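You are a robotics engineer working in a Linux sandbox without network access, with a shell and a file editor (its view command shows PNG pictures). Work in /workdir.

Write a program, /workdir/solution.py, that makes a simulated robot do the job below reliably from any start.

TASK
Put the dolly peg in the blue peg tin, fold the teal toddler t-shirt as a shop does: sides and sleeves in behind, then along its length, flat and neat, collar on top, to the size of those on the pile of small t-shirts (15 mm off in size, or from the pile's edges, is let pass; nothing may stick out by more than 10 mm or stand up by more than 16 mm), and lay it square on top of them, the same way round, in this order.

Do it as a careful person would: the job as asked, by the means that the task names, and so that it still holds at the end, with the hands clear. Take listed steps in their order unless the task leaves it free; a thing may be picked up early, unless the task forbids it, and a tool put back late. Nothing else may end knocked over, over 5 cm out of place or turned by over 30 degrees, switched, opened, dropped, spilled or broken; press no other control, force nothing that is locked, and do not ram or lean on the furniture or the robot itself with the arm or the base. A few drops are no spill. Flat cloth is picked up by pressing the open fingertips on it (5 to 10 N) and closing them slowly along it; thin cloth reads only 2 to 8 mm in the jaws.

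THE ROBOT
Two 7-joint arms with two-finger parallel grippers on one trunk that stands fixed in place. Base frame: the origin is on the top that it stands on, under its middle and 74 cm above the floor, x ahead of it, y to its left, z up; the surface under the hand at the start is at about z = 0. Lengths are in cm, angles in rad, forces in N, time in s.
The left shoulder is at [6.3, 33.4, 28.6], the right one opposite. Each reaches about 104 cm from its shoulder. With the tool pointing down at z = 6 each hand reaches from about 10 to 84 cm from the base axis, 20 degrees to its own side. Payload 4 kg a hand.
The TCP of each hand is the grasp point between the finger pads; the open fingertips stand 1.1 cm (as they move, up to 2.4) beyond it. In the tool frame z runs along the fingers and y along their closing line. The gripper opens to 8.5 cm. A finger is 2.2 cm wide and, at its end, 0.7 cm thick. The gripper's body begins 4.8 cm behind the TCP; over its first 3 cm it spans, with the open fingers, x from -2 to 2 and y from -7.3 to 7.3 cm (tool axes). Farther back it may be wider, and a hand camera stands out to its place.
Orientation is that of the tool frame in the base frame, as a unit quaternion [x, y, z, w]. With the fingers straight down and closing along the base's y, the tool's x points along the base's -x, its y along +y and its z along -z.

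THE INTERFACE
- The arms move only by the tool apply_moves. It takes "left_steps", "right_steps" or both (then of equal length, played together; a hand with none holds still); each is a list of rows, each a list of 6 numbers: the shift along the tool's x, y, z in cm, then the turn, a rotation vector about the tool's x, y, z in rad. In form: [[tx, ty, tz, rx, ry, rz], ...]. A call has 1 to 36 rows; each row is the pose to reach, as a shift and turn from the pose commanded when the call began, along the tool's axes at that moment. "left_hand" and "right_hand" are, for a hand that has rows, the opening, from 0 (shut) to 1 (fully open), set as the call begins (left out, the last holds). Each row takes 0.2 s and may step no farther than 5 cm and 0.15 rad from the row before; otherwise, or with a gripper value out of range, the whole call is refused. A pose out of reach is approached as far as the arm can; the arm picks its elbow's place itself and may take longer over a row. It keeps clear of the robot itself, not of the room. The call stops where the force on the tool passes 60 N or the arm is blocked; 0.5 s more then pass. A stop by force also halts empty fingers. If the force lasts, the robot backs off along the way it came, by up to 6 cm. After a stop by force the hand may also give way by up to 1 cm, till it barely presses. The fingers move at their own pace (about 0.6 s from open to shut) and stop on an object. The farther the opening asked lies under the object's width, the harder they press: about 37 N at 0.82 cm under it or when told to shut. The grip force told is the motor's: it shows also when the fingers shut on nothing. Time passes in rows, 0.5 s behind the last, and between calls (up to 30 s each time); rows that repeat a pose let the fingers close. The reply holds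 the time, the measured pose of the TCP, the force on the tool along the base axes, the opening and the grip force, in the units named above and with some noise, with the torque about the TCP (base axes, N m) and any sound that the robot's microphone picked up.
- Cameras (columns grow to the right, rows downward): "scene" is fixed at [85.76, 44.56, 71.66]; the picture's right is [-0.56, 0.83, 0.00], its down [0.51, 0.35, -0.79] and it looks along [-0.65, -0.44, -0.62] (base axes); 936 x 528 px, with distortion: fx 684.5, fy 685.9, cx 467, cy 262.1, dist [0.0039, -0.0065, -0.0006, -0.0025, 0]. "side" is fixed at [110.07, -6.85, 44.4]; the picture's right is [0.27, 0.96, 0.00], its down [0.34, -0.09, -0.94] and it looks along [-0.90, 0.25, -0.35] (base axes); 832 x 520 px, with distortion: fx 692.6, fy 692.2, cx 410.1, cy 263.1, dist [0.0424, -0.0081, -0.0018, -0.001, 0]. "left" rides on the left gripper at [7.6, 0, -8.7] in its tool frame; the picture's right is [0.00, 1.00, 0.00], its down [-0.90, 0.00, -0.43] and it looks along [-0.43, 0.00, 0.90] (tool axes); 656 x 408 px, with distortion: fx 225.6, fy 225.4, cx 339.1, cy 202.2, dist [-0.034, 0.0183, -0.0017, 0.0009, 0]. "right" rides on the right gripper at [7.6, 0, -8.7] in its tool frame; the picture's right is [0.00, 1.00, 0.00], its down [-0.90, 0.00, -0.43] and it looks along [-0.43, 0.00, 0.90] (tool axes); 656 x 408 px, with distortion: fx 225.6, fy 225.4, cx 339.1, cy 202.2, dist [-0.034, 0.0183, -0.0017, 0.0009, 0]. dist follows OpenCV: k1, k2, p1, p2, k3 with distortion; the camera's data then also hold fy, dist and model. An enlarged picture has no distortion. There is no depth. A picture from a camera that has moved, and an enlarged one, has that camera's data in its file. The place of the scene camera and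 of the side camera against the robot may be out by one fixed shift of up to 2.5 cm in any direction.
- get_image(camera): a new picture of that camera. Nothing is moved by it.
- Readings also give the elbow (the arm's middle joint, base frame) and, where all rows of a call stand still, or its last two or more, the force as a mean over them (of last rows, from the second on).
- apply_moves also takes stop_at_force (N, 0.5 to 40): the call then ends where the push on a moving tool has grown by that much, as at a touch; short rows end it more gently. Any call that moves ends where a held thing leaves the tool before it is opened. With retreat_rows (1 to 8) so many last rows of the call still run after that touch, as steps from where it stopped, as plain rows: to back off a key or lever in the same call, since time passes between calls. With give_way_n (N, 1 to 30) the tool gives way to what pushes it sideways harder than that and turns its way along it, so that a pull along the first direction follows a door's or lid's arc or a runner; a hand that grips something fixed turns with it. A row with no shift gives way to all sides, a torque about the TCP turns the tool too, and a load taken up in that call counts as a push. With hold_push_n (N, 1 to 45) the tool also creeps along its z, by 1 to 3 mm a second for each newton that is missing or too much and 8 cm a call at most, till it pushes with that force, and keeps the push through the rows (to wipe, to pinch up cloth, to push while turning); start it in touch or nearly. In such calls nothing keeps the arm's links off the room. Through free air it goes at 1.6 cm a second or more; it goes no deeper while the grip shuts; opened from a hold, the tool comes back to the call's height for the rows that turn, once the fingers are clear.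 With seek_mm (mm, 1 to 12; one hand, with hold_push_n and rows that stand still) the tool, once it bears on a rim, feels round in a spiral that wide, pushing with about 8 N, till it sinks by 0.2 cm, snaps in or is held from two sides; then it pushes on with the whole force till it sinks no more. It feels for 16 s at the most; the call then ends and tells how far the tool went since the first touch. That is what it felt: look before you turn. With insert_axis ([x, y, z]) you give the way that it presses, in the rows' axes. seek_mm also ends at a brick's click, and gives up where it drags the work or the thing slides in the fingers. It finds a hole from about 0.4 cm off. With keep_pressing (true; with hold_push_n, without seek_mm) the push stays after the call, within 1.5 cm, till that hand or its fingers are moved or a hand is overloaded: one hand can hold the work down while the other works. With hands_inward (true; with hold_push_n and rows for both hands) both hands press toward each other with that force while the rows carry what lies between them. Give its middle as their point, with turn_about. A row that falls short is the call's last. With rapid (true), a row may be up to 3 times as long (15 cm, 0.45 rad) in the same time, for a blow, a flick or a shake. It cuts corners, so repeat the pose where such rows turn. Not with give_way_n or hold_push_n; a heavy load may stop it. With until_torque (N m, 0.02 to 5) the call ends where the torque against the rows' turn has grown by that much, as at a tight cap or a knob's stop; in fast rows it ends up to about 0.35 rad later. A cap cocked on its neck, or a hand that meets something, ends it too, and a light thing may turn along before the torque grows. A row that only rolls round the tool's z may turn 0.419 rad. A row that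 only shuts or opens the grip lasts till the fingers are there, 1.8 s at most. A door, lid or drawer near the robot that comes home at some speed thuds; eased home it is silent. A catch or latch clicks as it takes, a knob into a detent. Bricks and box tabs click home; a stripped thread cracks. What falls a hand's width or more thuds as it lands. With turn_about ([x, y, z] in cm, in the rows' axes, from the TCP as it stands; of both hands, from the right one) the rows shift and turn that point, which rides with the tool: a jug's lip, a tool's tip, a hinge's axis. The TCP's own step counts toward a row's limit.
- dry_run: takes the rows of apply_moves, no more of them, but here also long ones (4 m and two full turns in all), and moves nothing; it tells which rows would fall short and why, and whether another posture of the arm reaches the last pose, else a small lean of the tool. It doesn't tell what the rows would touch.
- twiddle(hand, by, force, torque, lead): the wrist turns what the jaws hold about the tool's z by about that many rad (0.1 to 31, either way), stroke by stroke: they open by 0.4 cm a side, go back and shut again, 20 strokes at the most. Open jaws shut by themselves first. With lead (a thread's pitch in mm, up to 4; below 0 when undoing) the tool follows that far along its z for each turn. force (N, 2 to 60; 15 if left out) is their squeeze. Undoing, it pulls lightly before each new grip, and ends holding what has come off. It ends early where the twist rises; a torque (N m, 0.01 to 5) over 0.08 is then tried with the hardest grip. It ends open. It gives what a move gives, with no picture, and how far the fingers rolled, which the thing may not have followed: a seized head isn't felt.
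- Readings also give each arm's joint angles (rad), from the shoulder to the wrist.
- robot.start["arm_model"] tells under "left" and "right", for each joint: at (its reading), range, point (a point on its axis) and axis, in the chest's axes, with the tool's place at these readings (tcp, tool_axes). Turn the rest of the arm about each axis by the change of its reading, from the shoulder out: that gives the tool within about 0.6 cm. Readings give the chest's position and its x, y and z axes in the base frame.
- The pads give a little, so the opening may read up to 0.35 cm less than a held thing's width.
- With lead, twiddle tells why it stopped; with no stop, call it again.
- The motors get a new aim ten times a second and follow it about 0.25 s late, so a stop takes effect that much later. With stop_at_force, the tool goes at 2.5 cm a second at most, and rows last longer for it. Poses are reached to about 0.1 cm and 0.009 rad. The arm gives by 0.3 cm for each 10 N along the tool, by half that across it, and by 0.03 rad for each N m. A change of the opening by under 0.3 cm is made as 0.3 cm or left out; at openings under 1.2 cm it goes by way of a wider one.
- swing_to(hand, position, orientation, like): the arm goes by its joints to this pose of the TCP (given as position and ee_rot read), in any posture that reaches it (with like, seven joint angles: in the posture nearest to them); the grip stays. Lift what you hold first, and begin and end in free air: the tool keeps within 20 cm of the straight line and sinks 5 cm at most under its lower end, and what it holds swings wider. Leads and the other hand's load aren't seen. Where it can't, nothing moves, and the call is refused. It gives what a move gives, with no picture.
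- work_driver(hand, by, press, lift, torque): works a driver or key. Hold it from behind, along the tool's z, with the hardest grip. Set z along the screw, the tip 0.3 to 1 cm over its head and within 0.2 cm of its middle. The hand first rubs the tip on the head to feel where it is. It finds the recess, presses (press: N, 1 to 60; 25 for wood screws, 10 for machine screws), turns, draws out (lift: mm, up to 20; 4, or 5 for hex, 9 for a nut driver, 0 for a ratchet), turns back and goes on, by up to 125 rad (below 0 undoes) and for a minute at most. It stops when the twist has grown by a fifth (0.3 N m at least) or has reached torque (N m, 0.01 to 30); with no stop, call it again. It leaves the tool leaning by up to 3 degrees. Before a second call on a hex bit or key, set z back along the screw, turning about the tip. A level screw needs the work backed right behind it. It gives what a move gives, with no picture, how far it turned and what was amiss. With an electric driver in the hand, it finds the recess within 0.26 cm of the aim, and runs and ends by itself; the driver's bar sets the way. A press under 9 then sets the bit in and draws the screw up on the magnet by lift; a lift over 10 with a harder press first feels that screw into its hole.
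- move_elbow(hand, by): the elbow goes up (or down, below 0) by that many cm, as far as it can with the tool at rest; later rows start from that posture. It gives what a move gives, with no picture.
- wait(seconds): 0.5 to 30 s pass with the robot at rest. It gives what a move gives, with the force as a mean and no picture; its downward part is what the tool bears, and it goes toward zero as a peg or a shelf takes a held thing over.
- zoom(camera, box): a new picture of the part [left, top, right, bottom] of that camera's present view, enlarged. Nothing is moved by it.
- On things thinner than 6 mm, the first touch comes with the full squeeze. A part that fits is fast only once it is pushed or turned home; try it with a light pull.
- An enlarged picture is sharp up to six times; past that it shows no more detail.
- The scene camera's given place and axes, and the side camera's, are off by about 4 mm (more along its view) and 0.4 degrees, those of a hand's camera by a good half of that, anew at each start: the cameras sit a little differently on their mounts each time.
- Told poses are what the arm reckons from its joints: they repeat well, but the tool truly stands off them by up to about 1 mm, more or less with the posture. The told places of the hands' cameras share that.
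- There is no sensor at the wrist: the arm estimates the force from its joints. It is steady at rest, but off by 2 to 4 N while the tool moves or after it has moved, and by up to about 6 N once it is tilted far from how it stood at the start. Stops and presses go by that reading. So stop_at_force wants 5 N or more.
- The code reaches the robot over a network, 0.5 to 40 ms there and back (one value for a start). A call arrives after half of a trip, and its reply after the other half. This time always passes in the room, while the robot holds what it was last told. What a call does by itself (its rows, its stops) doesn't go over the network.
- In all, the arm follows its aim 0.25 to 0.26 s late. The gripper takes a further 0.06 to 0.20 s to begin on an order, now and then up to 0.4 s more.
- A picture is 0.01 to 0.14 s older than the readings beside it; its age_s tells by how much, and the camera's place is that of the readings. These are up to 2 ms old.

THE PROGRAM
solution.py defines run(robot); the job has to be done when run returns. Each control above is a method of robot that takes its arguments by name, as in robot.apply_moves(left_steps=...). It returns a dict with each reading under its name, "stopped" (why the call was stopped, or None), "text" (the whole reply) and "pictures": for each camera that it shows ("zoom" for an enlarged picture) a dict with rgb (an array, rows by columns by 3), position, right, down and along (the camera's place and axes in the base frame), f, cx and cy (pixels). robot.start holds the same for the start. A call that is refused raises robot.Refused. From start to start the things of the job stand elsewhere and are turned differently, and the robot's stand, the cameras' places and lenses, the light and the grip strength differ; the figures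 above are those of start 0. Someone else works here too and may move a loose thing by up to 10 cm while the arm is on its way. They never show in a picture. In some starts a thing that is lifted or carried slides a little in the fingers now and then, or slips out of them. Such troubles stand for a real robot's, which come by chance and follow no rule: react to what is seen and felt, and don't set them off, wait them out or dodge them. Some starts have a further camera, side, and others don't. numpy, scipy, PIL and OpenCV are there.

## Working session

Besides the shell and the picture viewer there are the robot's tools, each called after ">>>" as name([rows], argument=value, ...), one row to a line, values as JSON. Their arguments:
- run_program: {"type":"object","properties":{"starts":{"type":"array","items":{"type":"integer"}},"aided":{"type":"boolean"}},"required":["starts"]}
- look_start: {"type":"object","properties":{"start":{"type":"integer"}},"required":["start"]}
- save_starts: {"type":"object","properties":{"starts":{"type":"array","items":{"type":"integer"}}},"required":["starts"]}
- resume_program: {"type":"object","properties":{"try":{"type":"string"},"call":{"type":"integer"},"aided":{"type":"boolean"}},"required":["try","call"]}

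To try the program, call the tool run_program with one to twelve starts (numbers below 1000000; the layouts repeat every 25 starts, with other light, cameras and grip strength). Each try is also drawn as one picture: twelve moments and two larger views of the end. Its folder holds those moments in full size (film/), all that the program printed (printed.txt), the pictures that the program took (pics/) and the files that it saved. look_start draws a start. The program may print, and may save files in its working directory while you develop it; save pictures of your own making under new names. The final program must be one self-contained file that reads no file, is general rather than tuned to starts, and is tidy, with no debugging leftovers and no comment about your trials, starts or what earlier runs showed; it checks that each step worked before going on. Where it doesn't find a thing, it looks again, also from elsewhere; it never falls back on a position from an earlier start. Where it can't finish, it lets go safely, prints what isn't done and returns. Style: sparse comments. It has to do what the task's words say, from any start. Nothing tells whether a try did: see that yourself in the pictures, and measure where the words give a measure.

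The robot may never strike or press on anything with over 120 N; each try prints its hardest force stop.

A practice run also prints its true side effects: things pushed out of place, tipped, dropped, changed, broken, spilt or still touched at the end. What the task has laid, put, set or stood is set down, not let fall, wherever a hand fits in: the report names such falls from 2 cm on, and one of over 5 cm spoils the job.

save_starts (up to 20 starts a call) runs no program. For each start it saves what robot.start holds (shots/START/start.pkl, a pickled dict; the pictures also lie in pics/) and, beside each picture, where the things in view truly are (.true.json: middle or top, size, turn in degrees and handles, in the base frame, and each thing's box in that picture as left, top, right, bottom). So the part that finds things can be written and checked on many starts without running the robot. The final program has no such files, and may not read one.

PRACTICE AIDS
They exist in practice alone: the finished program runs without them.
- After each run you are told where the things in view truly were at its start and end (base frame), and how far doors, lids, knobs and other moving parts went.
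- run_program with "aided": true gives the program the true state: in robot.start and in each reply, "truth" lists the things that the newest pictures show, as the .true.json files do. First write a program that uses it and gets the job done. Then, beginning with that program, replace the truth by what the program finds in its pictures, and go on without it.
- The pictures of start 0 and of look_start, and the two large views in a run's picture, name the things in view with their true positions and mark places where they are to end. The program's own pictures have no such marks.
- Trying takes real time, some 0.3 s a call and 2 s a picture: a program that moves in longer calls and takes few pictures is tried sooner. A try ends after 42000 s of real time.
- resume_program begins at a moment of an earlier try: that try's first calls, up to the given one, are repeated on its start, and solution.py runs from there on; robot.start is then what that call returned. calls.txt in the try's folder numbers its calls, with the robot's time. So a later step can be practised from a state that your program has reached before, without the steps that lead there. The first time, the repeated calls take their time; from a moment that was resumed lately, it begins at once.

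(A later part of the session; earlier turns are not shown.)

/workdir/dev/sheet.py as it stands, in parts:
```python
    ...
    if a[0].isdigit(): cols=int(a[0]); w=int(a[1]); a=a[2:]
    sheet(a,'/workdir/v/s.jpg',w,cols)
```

>>> run_program(starts=[2,27,52,77,102,127,152,177,202,227,252,277], aided=true)

```text
start 2: the program ran to its end; ended at 129 s after 143 calls; force stops 0; side effects: none; picture: runs/011_start2/film.png
truly, at the start (base frame, cm): dolly peg middle [44.8, -16.9, 0.8], turned -115.0 degrees; peg tin top [59.0, -24.9, 0.4], turned -72.0 degrees; teal toddler t-shirt middle [37.8, -0.4, 2.3], its own corners (two of the hem, then the upper outer ends) [[28.7, -0.1, 0.2], [34.0, -7.5, 1.5], [41.0, -10.3, 1.1], [36.9, 10.3, 0.1]], the middle of its top edge [47.4, -6.3, 1.5], 24% lying open; blue peg tin middle [59.0, -24.9, 1.8], turned -72.0 degrees; folded red t-shirt middle [21.6, -17.6, 3.0], turned -91.0 degrees; folded cream t-shirt middle [22.2, -18.3, 1.0], turned -93.0 degrees; green tape gun middle [37.9, 44.2, 2.9], turned 5.0 degrees
truly, at the end (base frame, cm): dolly peg middle [44.8, -16.9, 0.8], turned -115.0 degrees; peg tin top [59.0, -24.9, 0.4], turned -72.0 degrees; teal toddler t-shirt middle [39.9, 34.5, 3.1], its own corners (two of the hem, then the upper outer ends) [[45.0, 24.7, 0.2], [48.3, 36.4, 0.2], [46.8, 34.9, 3.7], [34.5, 34.4, 0.1]], the middle of its top edge [34.1, 40.5, 5.8], 19% lying open; green tape gun middle [37.9, 44.2, 2.9], turned 5.0 degrees; brown carton right top flap middle [43.0, 63.0, 0.4], turned to -0.0 degrees (shut 90.0, open 0.0); brown carton right wall middle [34.5, 63.0, 0.4], turned to 2.0 degrees (shut 90.0, open 0.0); brown carton back top flap middle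 [43.4, 66.5, 1.1], turned to 0.0 degrees (shut 90.0, open 0.0); brown carton back wall middle [34.5, 66.5, 1.1], turned to 178.0 degrees (shut 90.0, open 0.0); brown carton right bottom flap middle [26.0, 63.0, 0.4], turned to -0.0 degrees (shut 90.0, open 0.0); brown carton back bottom flap middle [25.6, 66.5, 1.1], turned to 0.0 degrees (shut 90.0, open 0.0); folded red t-shirt middle [21.6, -17.6, 3.0], turned -91.0 degrees; folded cream t-shirt middle [22.2, -18.3, 1.0], turned -93.0 degrees
truly, parts that move: brown carton right top flap turns from 90 (shut) to 0 (open) degrees: -0 at the start, -0 to -0 on the way, -0 at the end; brown carton right wall turns from 90 (shut) to 0 (open) degrees: 2 at the start, 2 to 2 on the way, 2 at the end; brown carton back top flap turns from 90 (shut) to 0 (open) degrees: 0 at the start, 0 to 0 on the way, 0 at the end; brown carton back wall turns from 90 (shut) to 0 (open) degrees: 178 at the start, 178 to 178 on the way, 178 at the end; brown carton right bottom flap turns from 90 (shut) to 0 (open) degrees: -0 at the start, -0 to -0 on the way, -0 at the end; brown carton back bottom flap turns from 90 (shut) to 0 (open) degrees: 0 at the start, 0 to 0 on the way, 0 at the end; brown carton front top flap turns from 90 (shut) to 0 (open) degrees: 0 at the start, 0 to 0 on the way, 0 at the end

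start 27: the program ran to its end; ended at 223 s after 143 calls; force stops 0; side effects: none; picture: runs/011_start27/film.png
truly, at the start (base frame, cm): dolly peg middle [44.8, -16.9, 0.8], turned -115.0 degrees; peg tin top [59.0, -24.9, 0.4], turned -72.0 degrees; teal toddler t-shirt middle [37.8, -0.4, 2.3], its own corners (two of the hem, then the upper outer ends) [[28.7, -0.1, 0.2], [34.0, -7.5, 1.5], [41.0, -10.3, 1.1], [36.9, 10.3, 0.1]], the middle of its top edge [47.4, -6.3, 1.5], 24% lying open; blue peg tin middle [59.0, -24.9, 1.8], turned -72.0 degrees; folded red t-shirt middle [21.6, -17.6, 3.0], turned -91.0 degrees; folded cream t-shirt middle [22.2, -18.3, 1.0], turned -93.0 degrees
truly, at the end (base frame, cm): dolly peg middle [45.0, -17.3, 0.8], turned -119.0 degrees; peg tin top [59.0, -24.9, 0.4], turned -72.0 degrees; teal toddler t-shirt middle [45.6, 7.4, 1.6], its own corners (two of the hem, then the upper outer ends) [[53.1, 20.2, 0.8], [37.0, 18.3, 0.2], [42.9, -10.2, 0.6], [51.1, 0.7, 2.1]], the middle of its top edge [39.8, 6.4, 3.7], 39% lying open; green tape gun middle [37.9, 44.2, 2.9], turned 5.0 degrees; brown carton right top flap middle [43.0, 63.0, 0.4], turned to -0.0 degrees (shut 90.0, open 0.0); brown carton right wall middle [34.5, 63.0, 0.4], turned to 2.0 degrees (shut 90.0, open 0.0); brown carton back top flap middle [43.4, 66.5, 1.1], turned to 0.0 degrees (shut 90.0, open 0.0); brown carton back wall middle [34.5, 66.5, 1.1], turned to 178.0 degrees (shut 90.0, open 0.0); brown carton right bottom flap middle [26.0, 63.0, 0.4], turned to -0.0 degrees (shut 90.0, open 0.0); brown carton back bottom flap middle [25.6, 66.5, 1.1], turned to 0.0 degrees (shut 90.0, open 0.0)
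truly, parts that move: brown carton right top flap turns from 90 (shut) to 0 (open) degrees: -0 at the start, -0 to -0 on the way, -0 at the end; brown carton right wall turns from 90 (shut) to 0 (open) degrees: 2 at the start, 2 to 2 on the way, 2 at the end; brown carton back top flap turns from 90 (shut) to 0 (open) degrees: 0 at the start, 0 to 0 on the way, 0 at the end; brown carton back wall turns from 90 (shut) to 0 (open) degrees: 178 at the start, 178 to 178 on the way, 178 at the end; brown carton right bottom flap turns from 90 (shut) to 0 (open) degrees: -0 at the start, -0 to -0 on the way, -0 at the end; brown carton back bottom flap turns from 90 (shut) to 0 (open) degrees: 0 at the start, 0 to 0 on the way, 0 at the end; brown carton front top flap turns from 90 (shut) to 0 (open) degrees: 0 at the start, 0 to 0 on the way, 0 at the end

start 52: the program ran to its end; ended at 205 s after 143 calls; force stops 0; side effects: none; picture: runs/011_start52/film.png
truly, at the start (base frame, cm): dolly peg middle [44.8, -16.9, 0.8], turned -115.0 degrees; peg tin top [59.0, -24.9, 0.4], turned -72.0 degrees; teal toddler t-shirt middle [37.8, -0.4, 2.3], its own corners (two of the hem, then the upper outer ends) [[28.7, -0.1, 0.2], [34.0, -7.5, 1.5], [41.0, -10.3, 1.1], [36.9, 10.3, 0.1]], the middle of its top edge [47.4, -6.3, 1.5], 24% lying open; blue peg tin middle [59.0, -24.9, 1.8], turned -72.0 degrees; folded red t-shirt middle [21.6, -17.6, 3.0], turned -91.0 degrees; folded cream t-shirt middle [22.2, -18.3, 1.0], turned -93.0 degrees; green tape gun middle [37.9, 44.2, 2.9], turned 5.0 degrees
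truly, at the end (base frame, cm): dolly peg middle [44.6, -17.4, 0.8], turned -113.0 degrees; peg tin top [59.0, -24.9, 0.4], turned -72.0 degrees; teal toddler t-shirt middle [49.2, 14.7, 1.5], its own corners (two of the hem, then the upper outer ends) [[60.2, 8.5, 1.4], [49.9, -0.5, 0.2], [38.4, 17.5, 0.1], [45.6, 17.4, 5.8]], the middle of its top edge [49.5, 21.3, 3.2], 40% lying open; green tape gun middle [37.9, 44.2, 2.9], turned 5.0 degrees; brown carton right top flap middle [43.0, 63.0, 0.4], turned to -0.0 degrees (shut 90.0, open 0.0); brown carton right wall middle [34.5, 63.0, 0.4], turned to 2.0 degrees (shut 90.0, open 0.0); brown carton back top flap middle [43.4, 66.5, 1.1], turned to 0.0 degrees (shut 90.0, open 0.0); brown carton back wall middle [34.5, 66.5, 1.1], turned to 178.0 degrees (shut 90.0, open 0.0); brown carton right bottom flap middle [26.0, 63.0, 0.4], turned to -0.0 degrees (shut 90.0, open 0.0); brown carton back bottom flap middle [25.6, 66.5, 1.1], turned to 0.0 degrees (shut 90.0, open 0.0)
truly, parts that move: brown carton right top flap turns from 90 (shut) to 0 (open) degrees: -0 at the start, -0 to -0 on the way, -0 at the end; brown carton right wall turns from 90 (shut) to 0 (open) degrees: 2 at the start, 2 to 2 on the way, 2 at the end; brown carton back top flap turns from 90 (shut) to 0 (open) degrees: 0 at the start, 0 to 0 on the way, 0 at the end; brown carton back wall turns from 90 (shut) to 0 (open) degrees: 178 at the start, 178 to 178 on the way, 178 at the end; brown carton right bottom flap turns from 90 (shut) to 0 (open) degrees: -0 at the start, -0 to -0 on the way, -0 at the end; brown carton back bottom flap turns from 90 (shut) to 0 (open) degrees: 0 at the start, 0 to 0 on the way, 0 at the end; brown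 carton front top flap turns from 90 (shut) to 0 (open) degrees: 0 at the start, 0 to 0 on the way, 0 at the end

start 77: the program ran to its end; ended at 227 s after 143 calls; force stops 0; side effects: none; picture: runs/011_start77/film.png
truly, at the start (base frame, cm): dolly peg middle [44.8, -16.9, 0.8], turned -115.0 degrees; peg tin top [59.0, -24.9, 0.4], turned -72.0 degrees; teal toddler t-shirt middle [37.8, -0.4, 2.3], its own corners (two of the hem, then the upper outer ends) [[28.7, -0.1, 0.2], [34.0, -7.5, 1.5], [41.0, -10.3, 1.1], [36.9, 10.3, 0.1]], the middle of its top edge [47.4, -6.3, 1.5], 24% lying open; folded red t-shirt middle [21.6, -17.6, 3.0], turned -91.0 degrees; folded cream t-shirt middle [22.2, -18.3, 1.0], turned -93.0 degrees; blue peg tin middle [59.0, -24.9, 1.8], turned -72.0 degrees
truly, at the end (base frame, cm): dolly peg middle [44.8, -16.9, 0.8], turned -115.0 degrees; peg tin top [59.0, -24.9, 0.4], turned -72.0 degrees; teal toddler t-shirt middle [46.6, 7.2, 2.1], its own corners (two of the hem, then the upper outer ends) [[40.3, 8.5, 5.9], [54.7, 7.1, 3.2], [52.5, 10.4, 2.8], [34.0, 17.2, 0.7]], the middle of its top edge [45.0, 2.7, 4.4], 26% lying open; green tape gun middle [37.9, 44.2, 2.9], turned 5.0 degrees; brown carton right top flap middle [43.0, 63.0, 0.4], turned to -0.0 degrees (shut 90.0, open 0.0); brown carton right wall middle [34.5, 63.0, 0.4], turned to 2.0 degrees (shut 90.0, open 0.0); brown carton back top flap middle [43.4, 66.5, 1.1], turned to 0.0 degrees (shut 90.0, open 0.0); brown carton back wall middle [34.5, 66.5, 1.1], turned to 178.0 degrees (shut 90.0, open 0.0); brown carton right bottom flap middle [26.0, 63.0, 0.4], turned to -0.0 degrees (shut 90.0, open 0.0); brown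 carton back bottom flap middle [25.6, 66.5, 1.1], turned to 0.0 degrees (shut 90.0, open 0.0); brown carton front top flap middle [43.4, 81.5, 0.2], turned to 0.0 degrees (shut 90.0, open 0.0)
truly, parts that move: brown carton right top flap turns from 90 (shut) to 0 (open) degrees: -0 at the start, -0 to -0 on the way, -0 at the end; brown carton right wall turns from 90 (shut) to 0 (open) degrees: 2 at the start, 2 to 2 on the way, 2 at the end; brown carton back top flap turns from 90 (shut) to 0 (open) degrees: 0 at the start, 0 to 0 on the way, 0 at the end; brown carton back wall turns from 90 (shut) to 0 (open) degrees: 178 at the start, 178 to 178 on the way, 178 at the end; brown carton right bottom flap turns from 90 (shut) to 0 (open) degrees: -0 at the start, -0 to -0 on the way, -0 at the end; brown carton back bottom flap turns from 90 (shut) to 0 (open) degrees: 0 at the start, 0 to 0 on the way, 0 at the end; brown carton front top flap turns from 90 (shut) to 0 (open) degrees: 0 at the start, 0 to 0 on the way, 0 at the end

start 102: the program ran to its end; ended at 230 s after 143 calls; force stops 5, the hardest at 73 N; side effects: none; picture: runs/011_start102/film.png
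truly, at the start (base frame, cm): dolly peg middle [44.8, -16.9, 0.8], turned -115.0 degrees; peg tin top [59.0, -24.9, 0.4], turned -72.0 degrees; teal toddler t-shirt middle [37.8, -0.4, 2.3], its own corners (two of the hem, then the upper outer ends) [[28.7, -0.1, 0.2], [34.0, -7.5, 1.5], [41.0, -10.3, 1.1], [36.9, 10.3, 0.1]], the middle of its top edge [47.4, -6.3, 1.5], 24% lying open; blue peg tin middle [59.0, -24.9, 1.8], turned -72.0 degrees; folded red t-shirt middle [21.6, -17.6, 3.0], turned -91.0 degrees; folded cream t-shirt middle [22.2, -18.3, 1.0], turned -93.0 degrees; green tape gun middle [37.9, 44.2, 2.9], turned 5.0 degrees
truly, at the end (base frame, cm): dolly peg middle [44.8, -16.9, 0.8], turned -115.0 degrees; peg tin top [59.0, -24.9, 0.4], turned -72.0 degrees; teal toddler t-shirt middle [42.4, 14.6, 2.3], its own corners (two of the hem, then the upper outer ends) [[35.3, 13.2, 3.9], [35.1, 27.2, 1.0], [51.0, 19.5, 0.7], [49.4, 9.0, 0.7]], the middle of its top edge [49.2, 11.8, 1.7], 26% lying open; green tape gun middle [37.9, 44.2, 2.9], turned 5.0 degrees; folded red t-shirt middle [21.6, -17.6, 3.0], turned -91.0 degrees; folded cream t-shirt middle [22.2, -18.3, 1.0], turned -93.0 degrees; brown carton right wall middle [34.5, 63.0, 0.4], turned to 2.0 degrees (shut 90.0, open 0.0); blue peg tin middle [59.0, -24.9, 1.8], turned -72.0 degrees
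truly, parts that move: brown carton right top flap turns from 90 (shut) to 0 (open) degrees: -0 at the start, -0 to -0 on the way, -0 at the end; brown carton right wall turns from 90 (shut) to 0 (open) degrees: 2 at the start, 2 to 2 on the way, 2 at the end; brown carton back top flap turns from 90 (shut) to 0 (open) degrees: 0 at the start, 0 to 0 on the way, 0 at the end; brown carton back wall turns from 90 (shut) to 0 (open) degrees: 178 at the start, 178 to 178 on the way, 178 at the end; brown carton right bottom flap turns from 90 (shut) to 0 (open) degrees: -0 at the start, -0 to -0 on the way, -0 at the end; brown carton back bottom flap turns from 90 (shut) to 0 (open) degrees: 0 at the start, 0 to 0 on the way, 0 at the end; brown carton front top flap turns from 90 (shut) to 0 (open) degrees: 0 at the start, 0 to 0 on the way, 0 at the end

start 127: the program ran to its end; ended at 133 s after 143 calls; force stops 0; side effects: none; picture: runs/011_start127/film.png
truly, at the start (base frame, cm): dolly peg middle [44.8, -16.9, 0.8], turned -115.0 degrees; peg tin top [59.0, -24.9, 0.4], turned -72.0 degrees; teal toddler t-shirt middle [37.8, -0.4, 2.3], its own corners (two of the hem, then the upper outer ends) [[28.7, -0.1, 0.2], [34.0, -7.5, 1.5], [41.0, -10.3, 1.1], [36.9, 10.3, 0.1]], the middle of its top edge [47.4, -6.3, 1.5], 24% lying open; blue peg tin middle [59.0, -24.9, 1.8], turned -72.0 degrees; folded red t-shirt middle [21.6, -17.6, 3.0], turned -91.0 degrees; green tape gun middle [37.9, 44.2, 2.9], turned 5.0 degrees; folded cream t-shirt middle [22.2, -18.3, 1.0], turned -93.0 degrees
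truly, at the end (base frame, cm): dolly peg middle [44.8, -16.9, 0.8], turned -115.0 degrees; peg tin top [59.0, -24.9, 0.4], turned -72.0 degrees; teal toddler t-shirt middle [37.6, 13.9, 0.9], its own corners (two of the hem, then the upper outer ends) [[33.8, 3.8, 0.2], [30.5, 13.2, 1.4], [32.9, 33.9, 0.5], [51.4, -1.0, 1.3]], the middle of its top edge [51.4, 20.7, 0.2], 65% lying open; green tape gun middle [37.9, 44.2, 2.9], turned 5.0 degrees; folded red t-shirt middle [21.6, -17.6, 3.0], turned -91.0 degrees; brown carton right top flap middle [43.0, 63.0, 0.4], turned to -0.0 degrees (shut 90.0, open 0.0); brown carton right wall middle [34.5, 63.0, 0.4], turned to 2.0 degrees (shut 90.0, open 0.0); folded cream t-shirt middle [22.2, -18.3, 1.0], turned -93.0 degrees; brown carton right bottom flap middle [26.0, 63.0, 0.4], turned to -0.0 degrees (shut 90.0, open 0.0); brown carton back top flap middle [43.4, 66.5, 1.1], turned to 0.0 degrees (shut 90.0, open 0.0); brown carton back wall middle [34.5, 66.5, 1.1], turned to 178.0 degrees (shut 90.0, open 0.0); brown carton back bottom flap middle [25.6, 66.5, 1.1], turned to 0.0 degrees (shut 90.0, open 0.0)
truly, parts that move: brown carton right top flap turns from 90 (shut) to 0 (open) degrees: -0 at the start, -0 to -0 on the way, -0 at the end; brown carton right wall turns from 90 (shut) to 0 (open) degrees: 2 at the start, 2 to 2 on the way, 2 at the end; brown carton back top flap turns from 90 (shut) to 0 (open) degrees: 0 at the start, 0 to 0 on the way, 0 at the end; brown carton back wall turns from 90 (shut) to 0 (open) degrees: 178 at the start, 178 to 178 on the way, 178 at the end; brown carton right bottom flap turns from 90 (shut) to 0 (open) degrees: -0 at the start, -0 to -0 on the way, -0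 at the end; brown carton back bottom flap turns from 90 (shut) to 0 (open) degrees: 0 at the start, 0 to 0 on the way, 0 at the end; brown carton front top flap turns from 90 (shut) to 0 (open) degrees: 0 at the start, 0 to 0 on the way, 0 at the end

start 152: the program ran to its end; ended at 151 s after 143 calls; force stops 1, the hardest at 60 N; side effects: none; picture: runs/011_start152/film.png
truly, at the start (base frame, cm): dolly peg middle [44.8, -16.9, 0.8], turned -115.0 degrees; peg tin top [59.0, -24.9, 0.4], turned -72.0 degrees; teal toddler t-shirt middle [37.8, -0.4, 2.3], its own corners (two of the hem, then the upper outer ends) [[28.7, -0.1, 0.2], [34.0, -7.5, 1.5], [41.0, -10.3, 1.1], [36.9, 10.3, 0.1]], the middle of its top edge [47.4, -6.3, 1.5], 24% lying open; blue peg tin middle [59.0, -24.9, 1.8], turned -72.0 degrees; folded red t-shirt middle [21.6, -17.6, 3.0], turned -91.0 degrees; folded cream t-shirt middle [22.2, -18.3, 1.0], turned -93.0 degrees; green tape gun middle [37.9, 44.2, 2.9], turned 5.0 degrees
truly, at the end (base frame, cm): dolly peg middle [44.8, -16.9, 0.8], turned -115.0 degrees; peg tin top [59.0, -24.9, 0.4], turned -72.0 degrees; teal toddler t-shirt middle [40.2, 17.7, 1.2], its own corners (two of the hem, then the upper outer ends) [[23.1, 16.5, 2.0], [41.3, 14.1, 0.2], [45.4, 32.7, 1.2], [38.4, -1.0, 0.1]], the middle of its top edge [53.6, 15.8, 0.2], 50% lying open; green tape gun middle [37.9, 44.2, 2.9], turned 5.0 degrees; folded red t-shirt middle [21.6, -17.6, 3.0], turned -91.0 degrees; folded cream t-shirt middle [22.2, -18.3, 1.0], turned -93.0 degrees; brown carton right top flap middle [43.0, 63.0, 0.4], turned to -0.0 degrees (shut 90.0, open 0.0); brown carton right wall middle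 [34.5, 63.0, 0.4], turned to 2.0 degrees (shut 90.0, open 0.0); blue peg tin middle [59.0, -24.9, 1.8], turned -72.0 degrees; brown carton right bottom flap middle [26.0, 63.0, 0.4], turned to -0.0 degrees (shut 90.0, open 0.0); brown carton back top flap middle [43.4, 66.5, 1.1], turned to 0.0 degrees (shut 90.0, open 0.0); brown carton back wall middle [34.5, 66.5, 1.1], turned to 178.0 degrees (shut 90.0, open 0.0); brown carton back bottom flap middle [25.6, 66.5, 1.1], turned to 0.0 degrees (shut 90.0, open 0.0)
truly, parts that move: brown carton right top flap turns from 90 (shut) to 0 (open) degrees: -0 at the start, -0 to -0 on the way, -0 at the end; brown carton right wall turns from 90 (shut) to 0 (open) degrees: 2 at the start, 2 to 2 on the way, 2 at the end; brown carton back top flap turns from 90 (shut) to 0 (open) degrees: 0 at the start, 0 to 0 on the way, 0 at the end; brown carton back wall turns from 90 (shut) to 0 (open) degrees: 178 at the start, 178 to 178 on the way, 178 at the end; brown carton right bottom flap turns from 90 (shut) to 0 (open) degrees: -0 at the start, -0 to -0 on the way, -0 at the end; brown carton back bottom flap turns from 90 (shut) to 0 (open) degrees: 0 at the start, 0 to 0 on the way, 0 at the end; brown carton front top flap turns from 90 (shut) to 0 (open) degrees: 0 at the start, 0 to 0 on the way, 0 at the end

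start 177: the program ran to its end; ended at 204 s after 143 calls; force stops 1, the hardest at 79 N; side effects: none; picture: runs/011_start177/film.png
truly, at the start (base frame, cm): dolly peg middle [44.8, -16.9, 0.8], turned -115.0 degrees; peg tin top [59.0, -24.9, 0.4], turned -72.0 degrees; teal toddler t-shirt middle [37.8, -0.4, 2.3], its own corners (two of the hem, then the upper outer ends) [[28.7, -0.1, 0.2], [34.0, -7.5, 1.5], [41.0, -10.3, 1.1], [36.9, 10.3, 0.1]], the middle of its top edge [47.4, -6.3, 1.5], 24% lying open; blue peg tin middle [59.0, -24.9, 1.8], turned -72.0 degrees; folded red t-shirt middle [21.6, -17.6, 3.0], turned -91.0 degrees; folded cream t-shirt middle [22.2, -18.3, 1.0], turned -93.0 degrees
truly, at the end (base frame, cm): dolly peg middle [44.8, -16.9, 0.8], turned -115.0 degrees; peg tin top [59.0, -24.9, 0.4], turned -72.0 degrees; teal toddler t-shirt middle [47.6, 14.4, 1.5], its own corners (two of the hem, then the upper outer ends) [[45.6, 28.3, 1.3], [47.0, 23.5, 1.4], [54.8, 9.4, 0.1], [50.3, 22.5, 1.8]], the middle of its top edge [49.5, 8.3, 3.2], 35% lying open; green tape gun middle [35.9, 45.2, 2.9], turned 17.0 degrees; brown carton right top flap middle [43.0, 63.0, 0.4], turned to -0.0 degrees (shut 90.0, open 0.0); brown carton right wall middle [34.5, 63.0, 0.4], turned to 2.0 degrees (shut 90.0, open 0.0); brown carton back top flap middle [43.4, 66.5, 1.1], turned to 0.0 degrees (shut 90.0, open 0.0); brown carton back wall middle [34.5, 66.5, 1.1], turned to 178.0 degrees (shut 90.0, open 0.0); brown carton right bottom flap middle [26.0, 63.0, 0.4], turned to -0.0 degrees (shut 90.0, open 0.0); brown carton back bottom flap middle [25.6, 66.5, 1.1], turned to 0.0 degrees (shut 90.0,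 open 0.0); brown carton front top flap middle [43.4, 81.5, 0.2], turned to 0.0 degrees (shut 90.0, open 0.0)
truly, parts that move: brown carton right top flap turns from 90 (shut) to 0 (open) degrees: -0 at the start, -0 to -0 on the way, -0 at the end; brown carton right wall turns from 90 (shut) to 0 (open) degrees: 2 at the start, 2 to 2 on the way, 2 at the end; brown carton back top flap turns from 90 (shut) to 0 (open) degrees: 0 at the start, 0 to 0 on the way, 0 at the end; brown carton back wall turns from 90 (shut) to 0 (open) degrees: 178 at the start, 178 to 178 on the way, 178 at the end; brown carton right bottom flap turns from 90 (shut) to 0 (open) degrees: -0 at the start, -0 to -0 on the way, -0 at the end; brown carton back bottom flap turns from 90 (shut) to 0 (open) degrees: 0 at the start, 0 to 0 on the way, 0 at the end; brown carton front top flap turns from 90 (shut) to 0 (open) degrees: 0 at the start, 0 to 0 on the way, 0 at the end

start 202: the program ran to its end; ended at 200 s after 143 calls; force stops 0; side effects: none; picture: runs/011_start202/film.png
truly, at the start (base frame, cm): dolly peg middle [44.8, -16.9, 0.8], turned -115.0 degrees; peg tin top [59.0, -24.9, 0.4], turned -72.0 degrees; teal toddler t-shirt middle [37.8, -0.4, 2.3], its own corners (two of the hem, then the upper outer ends) [[28.7, -0.1, 0.2], [34.0, -7.5, 1.5], [41.0, -10.3, 1.1], [36.9, 10.3, 0.1]], the middle of its top edge [47.4, -6.3, 1.5], 24% lying open; blue peg tin middle [59.0, -24.9, 1.8], turned -72.0 degrees; folded red t-shirt middle [21.6, -17.6, 3.0], turned -91.0 degrees; folded cream t-shirt middle [22.2, -18.3, 1.0], turned -93.0 degrees
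truly, at the end (base frame, cm): dolly peg middle [44.6, -17.5, 0.7], turned -106.0 degrees; peg tin top [59.0, -24.9, 0.4], turned -72.0 degrees; teal toddler t-shirt middle [46.6, 13.6, 1.9], its own corners (two of the hem, then the upper outer ends) [[51.2, 0.9, 1.0], [36.4, 2.0, 0.2], [48.1, 11.9, 1.7], [44.3, 13.4, 0.9]], the middle of its top edge [50.8, 17.8, 1.7], 34% lying open; green tape gun middle [37.9, 44.2, 2.9], turned 5.0 degrees; brown carton right top flap middle [43.0, 63.0, 0.4], turned to -0.0 degrees (shut 90.0, open 0.0); brown carton right wall middle [34.5, 63.0, 0.4], turned to 2.0 degrees (shut 90.0, open 0.0); brown carton back top flap middle [43.4, 66.5, 1.1], turned to 0.0 degrees (shut 90.0, open 0.0); brown carton back wall middle [34.5, 66.5, 1.1], turned to 178.0 degrees (shut 90.0, open 0.0); brown carton right bottom flap middle [26.0, 63.0, 0.4], turned to -0.0 degrees (shut 90.0, open 0.0); brown carton back bottom flap middle [25.6, 66.5, 1.1], turned to 0.0 degrees (shut 90.0, open 0.0); brown carton front top flap middle [43.4, 81.5, 0.2], turned to 0.0 degrees (shut 90.0, open 0.0)
truly, parts that move: brown carton right top flap turns from 90 (shut) to 0 (open) degrees: -0 at the start, -0 to -0 on the way, -0 at the end; brown carton right wall turns from 90 (shut) to 0 (open) degrees: 2 at the start, 2 to 2 on the way, 2 at the end; brown carton back top flap turns from 90 (shut) to 0 (open) degrees: 0 at the start, 0 to 0 on the way, 0 at the end; brown carton back wall turns from 90 (shut) to 0 (open) degrees: 178 at the start, 178 to 178 on the way, 178 at the end; brown carton right bottom flap turns from 90 (shut) to 0 (open) degrees: -0 at the start, -0 to -0 on the way, -0 at the end; brown carton back bottom flap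 turns from 90 (shut) to 0 (open) degrees: 0 at the start, 0 to 0 on the way, 0 at the end; brown carton front top flap turns from 90 (shut) to 0 (open) degrees: 0 at the start, 0 to 0 on the way, 0 at the end

start 227: the program ran to its end; ended at 200 s after 143 calls; force stops 0; side effects: none; picture: runs/011_start227/film.png
truly, at the start (base frame, cm): dolly peg middle [44.8, -16.9, 0.8], turned -115.0 degrees; peg tin top [59.0, -24.9, 0.4], turned -72.0 degrees; teal toddler t-shirt middle [37.8, -0.4, 2.3], its own corners (two of the hem, then the upper outer ends) [[28.7, -0.1, 0.2], [34.0, -7.5, 1.5], [41.0, -10.3, 1.1], [36.9, 10.3, 0.1]], the middle of its top edge [47.4, -6.3, 1.5], 24% lying open; blue peg tin middle [59.0, -24.9, 1.8], turned -72.0 degrees; folded red t-shirt middle [21.6, -17.6, 3.0], turned -91.0 degrees; folded cream t-shirt middle [22.2, -18.3, 1.0], turned -93.0 degrees; green tape gun middle [37.9, 44.2, 2.9], turned 5.0 degrees
truly, at the end (base frame, cm): dolly peg middle [44.8, -17.0, 0.8], turned -114.0 degrees; peg tin top [59.0, -24.9, 0.4], turned -72.0 degrees; teal toddler t-shirt middle [45.0, 11.3, 2.2], its own corners (two of the hem, then the upper outer ends) [[55.2, 16.1, 0.6], [42.8, 21.6, 0.1], [47.2, 9.5, 5.9], [39.7, 12.7, 2.8]], the middle of its top edge [52.1, 3.6, 1.5], 23% lying open; green tape gun middle [37.9, 44.2, 2.9], turned 5.0 degrees; brown carton right top flap middle [43.0, 63.0, 0.4], turned to -0.0 degrees (shut 90.0, open 0.0); brown carton right wall middle [34.5, 63.0, 0.4], turned to 2.0 degrees (shut 90.0, open 0.0); brown carton back top flap middle [43.4, 66.5, 1.1], turned to 0.0 degrees (shut 90.0, open 0.0); brown carton back wall middle [34.5, 66.5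, 1.1], turned to 178.0 degrees (shut 90.0, open 0.0); brown carton right bottom flap middle [26.0, 63.0, 0.4], turned to -0.0 degrees (shut 90.0, open 0.0); brown carton back bottom flap middle [25.6, 66.5, 1.1], turned to 0.0 degrees (shut 90.0, open 0.0); brown carton front top flap middle [43.4, 81.5, 0.2], turned to 0.0 degrees (shut 90.0, open 0.0)
truly, parts that move: brown carton right top flap turns from 90 (shut) to 0 (open) degrees: -0 at the start, -0 to -0 on the way, -0 at the end; brown carton right wall turns from 90 (shut) to 0 (open) degrees: 2 at the start, 2 to 2 on the way, 2 at the end; brown carton back top flap turns from 90 (shut) to 0 (open) degrees: 0 at the start, 0 to 0 on the way, 0 at the end; brown carton back wall turns from 90 (shut) to 0 (open) degrees: 178 at the start, 178 to 178 on the way, 178 at the end; brown carton right bottom flap turns from 90 (shut) to 0 (open) degrees: -0 at the start, -0 to -0 on the way, -0 at the end; brown carton back bottom flap turns from 90 (shut) to 0 (open) degrees: 0 at the start, 0 to 0 on the way, 0 at the end; brown carton front top flap turns from 90 (shut) to 0 (open) degrees: 0 at the start, 0 to 0 on the way, 0 at the end

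start 252: the program ran to its end; ended at 221 s after 143 calls; force stops 1, the hardest at 79 N; side effects: none; picture: runs/011_start252/film.png
truly, at the start (base frame, cm): dolly peg middle [44.8, -16.9, 0.8], turned -115.0 degrees; peg tin top [59.0, -24.9, 0.4], turned -72.0 degrees; teal toddler t-shirt middle [37.8, -0.4, 2.3], its own corners (two of the hem, then the upper outer ends) [[28.7, -0.1, 0.2], [34.0, -7.5, 1.5], [41.0, -10.3, 1.1], [36.9, 10.3, 0.1]], the middle of its top edge [47.4, -6.3, 1.5], 24% lying open; blue peg tin middle [59.0, -24.9, 1.8], turned -72.0 degrees; folded red t-shirt middle [21.6, -17.6, 3.0], turned -91.0 degrees; folded cream t-shirt middle [22.2, -18.3, 1.0], turned -93.0 degrees; green tape gun middle [37.9, 44.2, 2.9], turned 5.0 degrees
truly, at the end (base frame, cm): dolly peg middle [44.6, -16.9, 0.7], turned -112.0 degrees; peg tin top [59.0, -24.9, 0.4], turned -72.0 degrees; teal toddler t-shirt middle [46.6, 11.6, 1.3], its own corners (two of the hem, then the upper outer ends) [[31.9, 9.6, 1.0], [53.4, -0.9, 0.8], [34.4, 1.6, 0.2], [45.0, 23.5, 1.1]], the middle of its top edge [44.3, 21.5, 1.2], 38% lying open; green tape gun middle [37.9, 44.2, 2.9], turned 5.0 degrees; brown carton right top flap middle [43.0, 63.0, 0.4], turned to -0.0 degrees (shut 90.0, open 0.0); brown carton right wall middle [34.5, 63.0, 0.4], turned to 2.0 degrees (shut 90.0, open 0.0); brown carton back top flap middle [43.4, 66.5, 1.1], turned to 0.0 degrees (shut 90.0, open 0.0); brown carton back wall middle [34.5, 66.5, 1.1], turned to 178.0 degrees (shut 90.0, open 0.0); brown carton right bottom flap middle [26.0, 63.0, 0.4], turned to -0.0 degrees (shut 90.0, open 0.0); brown carton back bottom flap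 middle [25.6, 66.5, 1.1], turned to 0.0 degrees (shut 90.0, open 0.0); brown carton left top flap middle [43.0, 85.0, 0.8], turned to 0.0 degrees (shut 90.0, open 0.0); brown carton front bottom flap middle [25.6, 81.5, 0.2], turned to 0.0 degrees (shut 90.0, open 0.0); brown carton left wall middle [34.5, 85.0, 0.8], turned to 2.0 degrees (shut 90.0, open 0.0)
truly, parts that move: brown carton right top flap turns from 90 (shut) to 0 (open) degrees: -0 at the start, -0 to -0 on the way, -0 at the end; brown carton right wall turns from 90 (shut) to 0 (open) degrees: 2 at the start, 2 to 2 on the way, 2 at the end; brown carton back top flap turns from 90 (shut) to 0 (open) degrees: 0 at the start, 0 to 0 on the way, 0 at the end; brown carton back wall turns from 90 (shut) to 0 (open) degrees: 178 at the start, 178 to 178 on the way, 178 at the end; brown carton right bottom flap turns from 90 (shut) to 0 (open) degrees: -0 at the start, -0 to -0 on the way, -0 at the end; brown carton back bottom flap turns from 90 (shut) to 0 (open) degrees: 0 at the start, 0 to 0 on the way, 0 at the end; brown carton front top flap turns from 90 (shut) to 0 (open) degrees: 0 at the start, 0 to 0 on the way, 0 at the end; brown carton left top flap turns from 90 (shut) to 0 (open) degrees: 0 at the start, 0 to 0 on the way, 0 at the end

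start 277: the program ran to its end; ended at 206 s after 143 calls; force stops 1, the hardest at 64 N; side effects: none; picture: runs/011_start277/film.png
truly, at the start (base frame, cm): dolly peg middle [44.8, -16.9, 0.8], turned -115.0 degrees; peg tin top [59.0, -24.9, 0.4], turned -72.0 degrees; teal toddler t-shirt middle [37.8, -0.4, 2.3], its own corners (two of the hem, then the upper outer ends) [[28.7, -0.1, 0.2], [34.0, -7.5, 1.5], [41.0, -10.3, 1.1], [36.9, 10.3, 0.1]], the middle of its top edge [47.4, -6.3, 1.5], 24% lying open; blue peg tin middle [59.0, -24.9, 1.8], turned -72.0 degrees; folded red t-shirt middle [21.6, -17.6, 3.0], turned -91.0 degrees; folded cream t-shirt middle [22.2, -18.3, 1.0], turned -93.0 degrees
truly, at the end (base frame, cm): dolly peg middle [44.8, -16.9, 0.8], turned -115.0 degrees; peg tin top [59.0, -24.9, 0.4], turned -72.0 degrees; teal toddler t-shirt middle [45.6, 4.8, 2.7], its own corners (two of the hem, then the upper outer ends) [[41.8, -8.0, 0.2], [49.6, 8.7, 3.2], [41.6, 1.2, 6.4], [39.3, 10.5, 0.8]], the middle of its top edge [42.8, -3.2, 1.5], 21% lying open; green tape gun middle [37.9, 44.2, 2.9], turned 5.0 degrees; brown carton right top flap middle [43.0, 63.0, 0.4], turned to -0.0 degrees (shut 90.0, open 0.0); brown carton right wall middle [34.5, 63.0, 0.4], turned to 2.0 degrees (shut 90.0, open 0.0); brown carton back top flap middle [43.4, 66.5, 1.1], turned to 0.0 degrees (shut 90.0, open 0.0); brown carton back wall middle [34.5, 66.5, 1.1], turned to 178.0 degrees (shut 90.0, open 0.0); brown carton right bottom flap middle [26.0, 63.0, 0.4], turned to -0.0 degrees (shut 90.0, open 0.0); brown carton back bottom flap middle [25.6, 66.5, 1.1], turned to 0.0 degrees (shut 90.0, open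 0.0); brown carton front top flap middle [43.4, 81.5, 0.2], turned to 0.0 degrees (shut 90.0, open 0.0)
truly, parts that move: brown carton right top flap turns from 90 (shut) to 0 (open) degrees: -0 at the start, -0 to -0 on the way, -0 at the end; brown carton right wall turns from 90 (shut) to 0 (open) degrees: 2 at the start, 2 to 2 on the way, 2 at the end; brown carton back top flap turns from 90 (shut) to 0 (open) degrees: 0 at the start, 0 to 0 on the way, 0 at the end; brown carton back wall turns from 90 (shut) to 0 (open) degrees: 178 at the start, 178 to 178 on the way, 178 at the end; brown carton right bottom flap turns from 90 (shut) to 0 (open) degrees: -0 at the start, -0 to -0 on the way, -0 at the end; brown carton back bottom flap turns from 90 (shut) to 0 (open) degrees: 0 at the start, 0 to 0 on the way, 0 at the end; brown carton front top flap turns from 90 (shut) to 0 (open) degrees: 0 at the start, 0 to 0 on the way, 0 at the end
```

```bash
cd /workdir; cat > dev/tops.py <<'E'
import sys,glob,cv2,numpy as np,re
run=sys.argv[1]; lo,hi=int(sys.argv[2]),int(sys.argv[3]); w=int(sys.argv[4]) if len(sys.argv)>4 else 260
dirs=sorted(glob.glob(f'/workdir/runs/{run}_start*'),key=lambda d:int(d.split('start')[1]))
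if len(sys.argv)>5: dirs=[d for d in dirs if d.split('start')[1] in sys.argv[5].split(',')]
rows=[]
for d in dirs:
    fs={int(re.search(r'top(\d+)',f).group(1)):f for f in glob.glob(d+'/top*.jpg')}; r=[]
    for i in range(lo,hi+1):
        j=i if i>0 else max(fs,default=0)+i
        im=cv2.resize(cv2.imread(fs[j]),(w,w),interpolation=cv2.INTER_AREA) if j in fs else np.zeros((w,w,3),np.uint8)
        if j in fs:
            t=d.split('start')[1]+' '+fs[j].split('/top')[1][:-4]
            cv2.putText(im,t,(3,w-6),0,.45,(0,0,0),3); cv2.putText(im,t,(3,w-6),0,.45,(0,255,255),1)
        r.append(im)
    rows.append(np.hstack(r))
k=max(1,2000//rows[0].shape[1])
while len(rows)%k: rows.append(rows[0]*0)
cv2.imwrite('/workdir/v/s.jpg',np.vstack([np.hstack(rows[i:i+k]) for i in range(0,len(rows),k)]),[1,88])
E
python3 dev/tops.py 011 2 6 196; tail -1 runs/011_start*/log.txt | cut -c1-60 | head -5; grep -h "look" runs/011_start27/log.txt | cut -c1-30
```

```text
[   16r  18.8s] look start  | 
[  420r  41.4s] look kite  | l
[  957r  66.8s] look diag  | l
[ 1367r  94.9s] look side1  | 
[ 1753r 120.8s] look side2  | 
[ 2011r 145.3s] look side3  | 
[ 2329r 165.2s] look fold  | l
[ 2499r 186.6s] look fold  | l
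[ 2515r 199.3s] look packet  |
[ 2754r 222.7s] look end  | l tail: option used in invalid context -- 1
```

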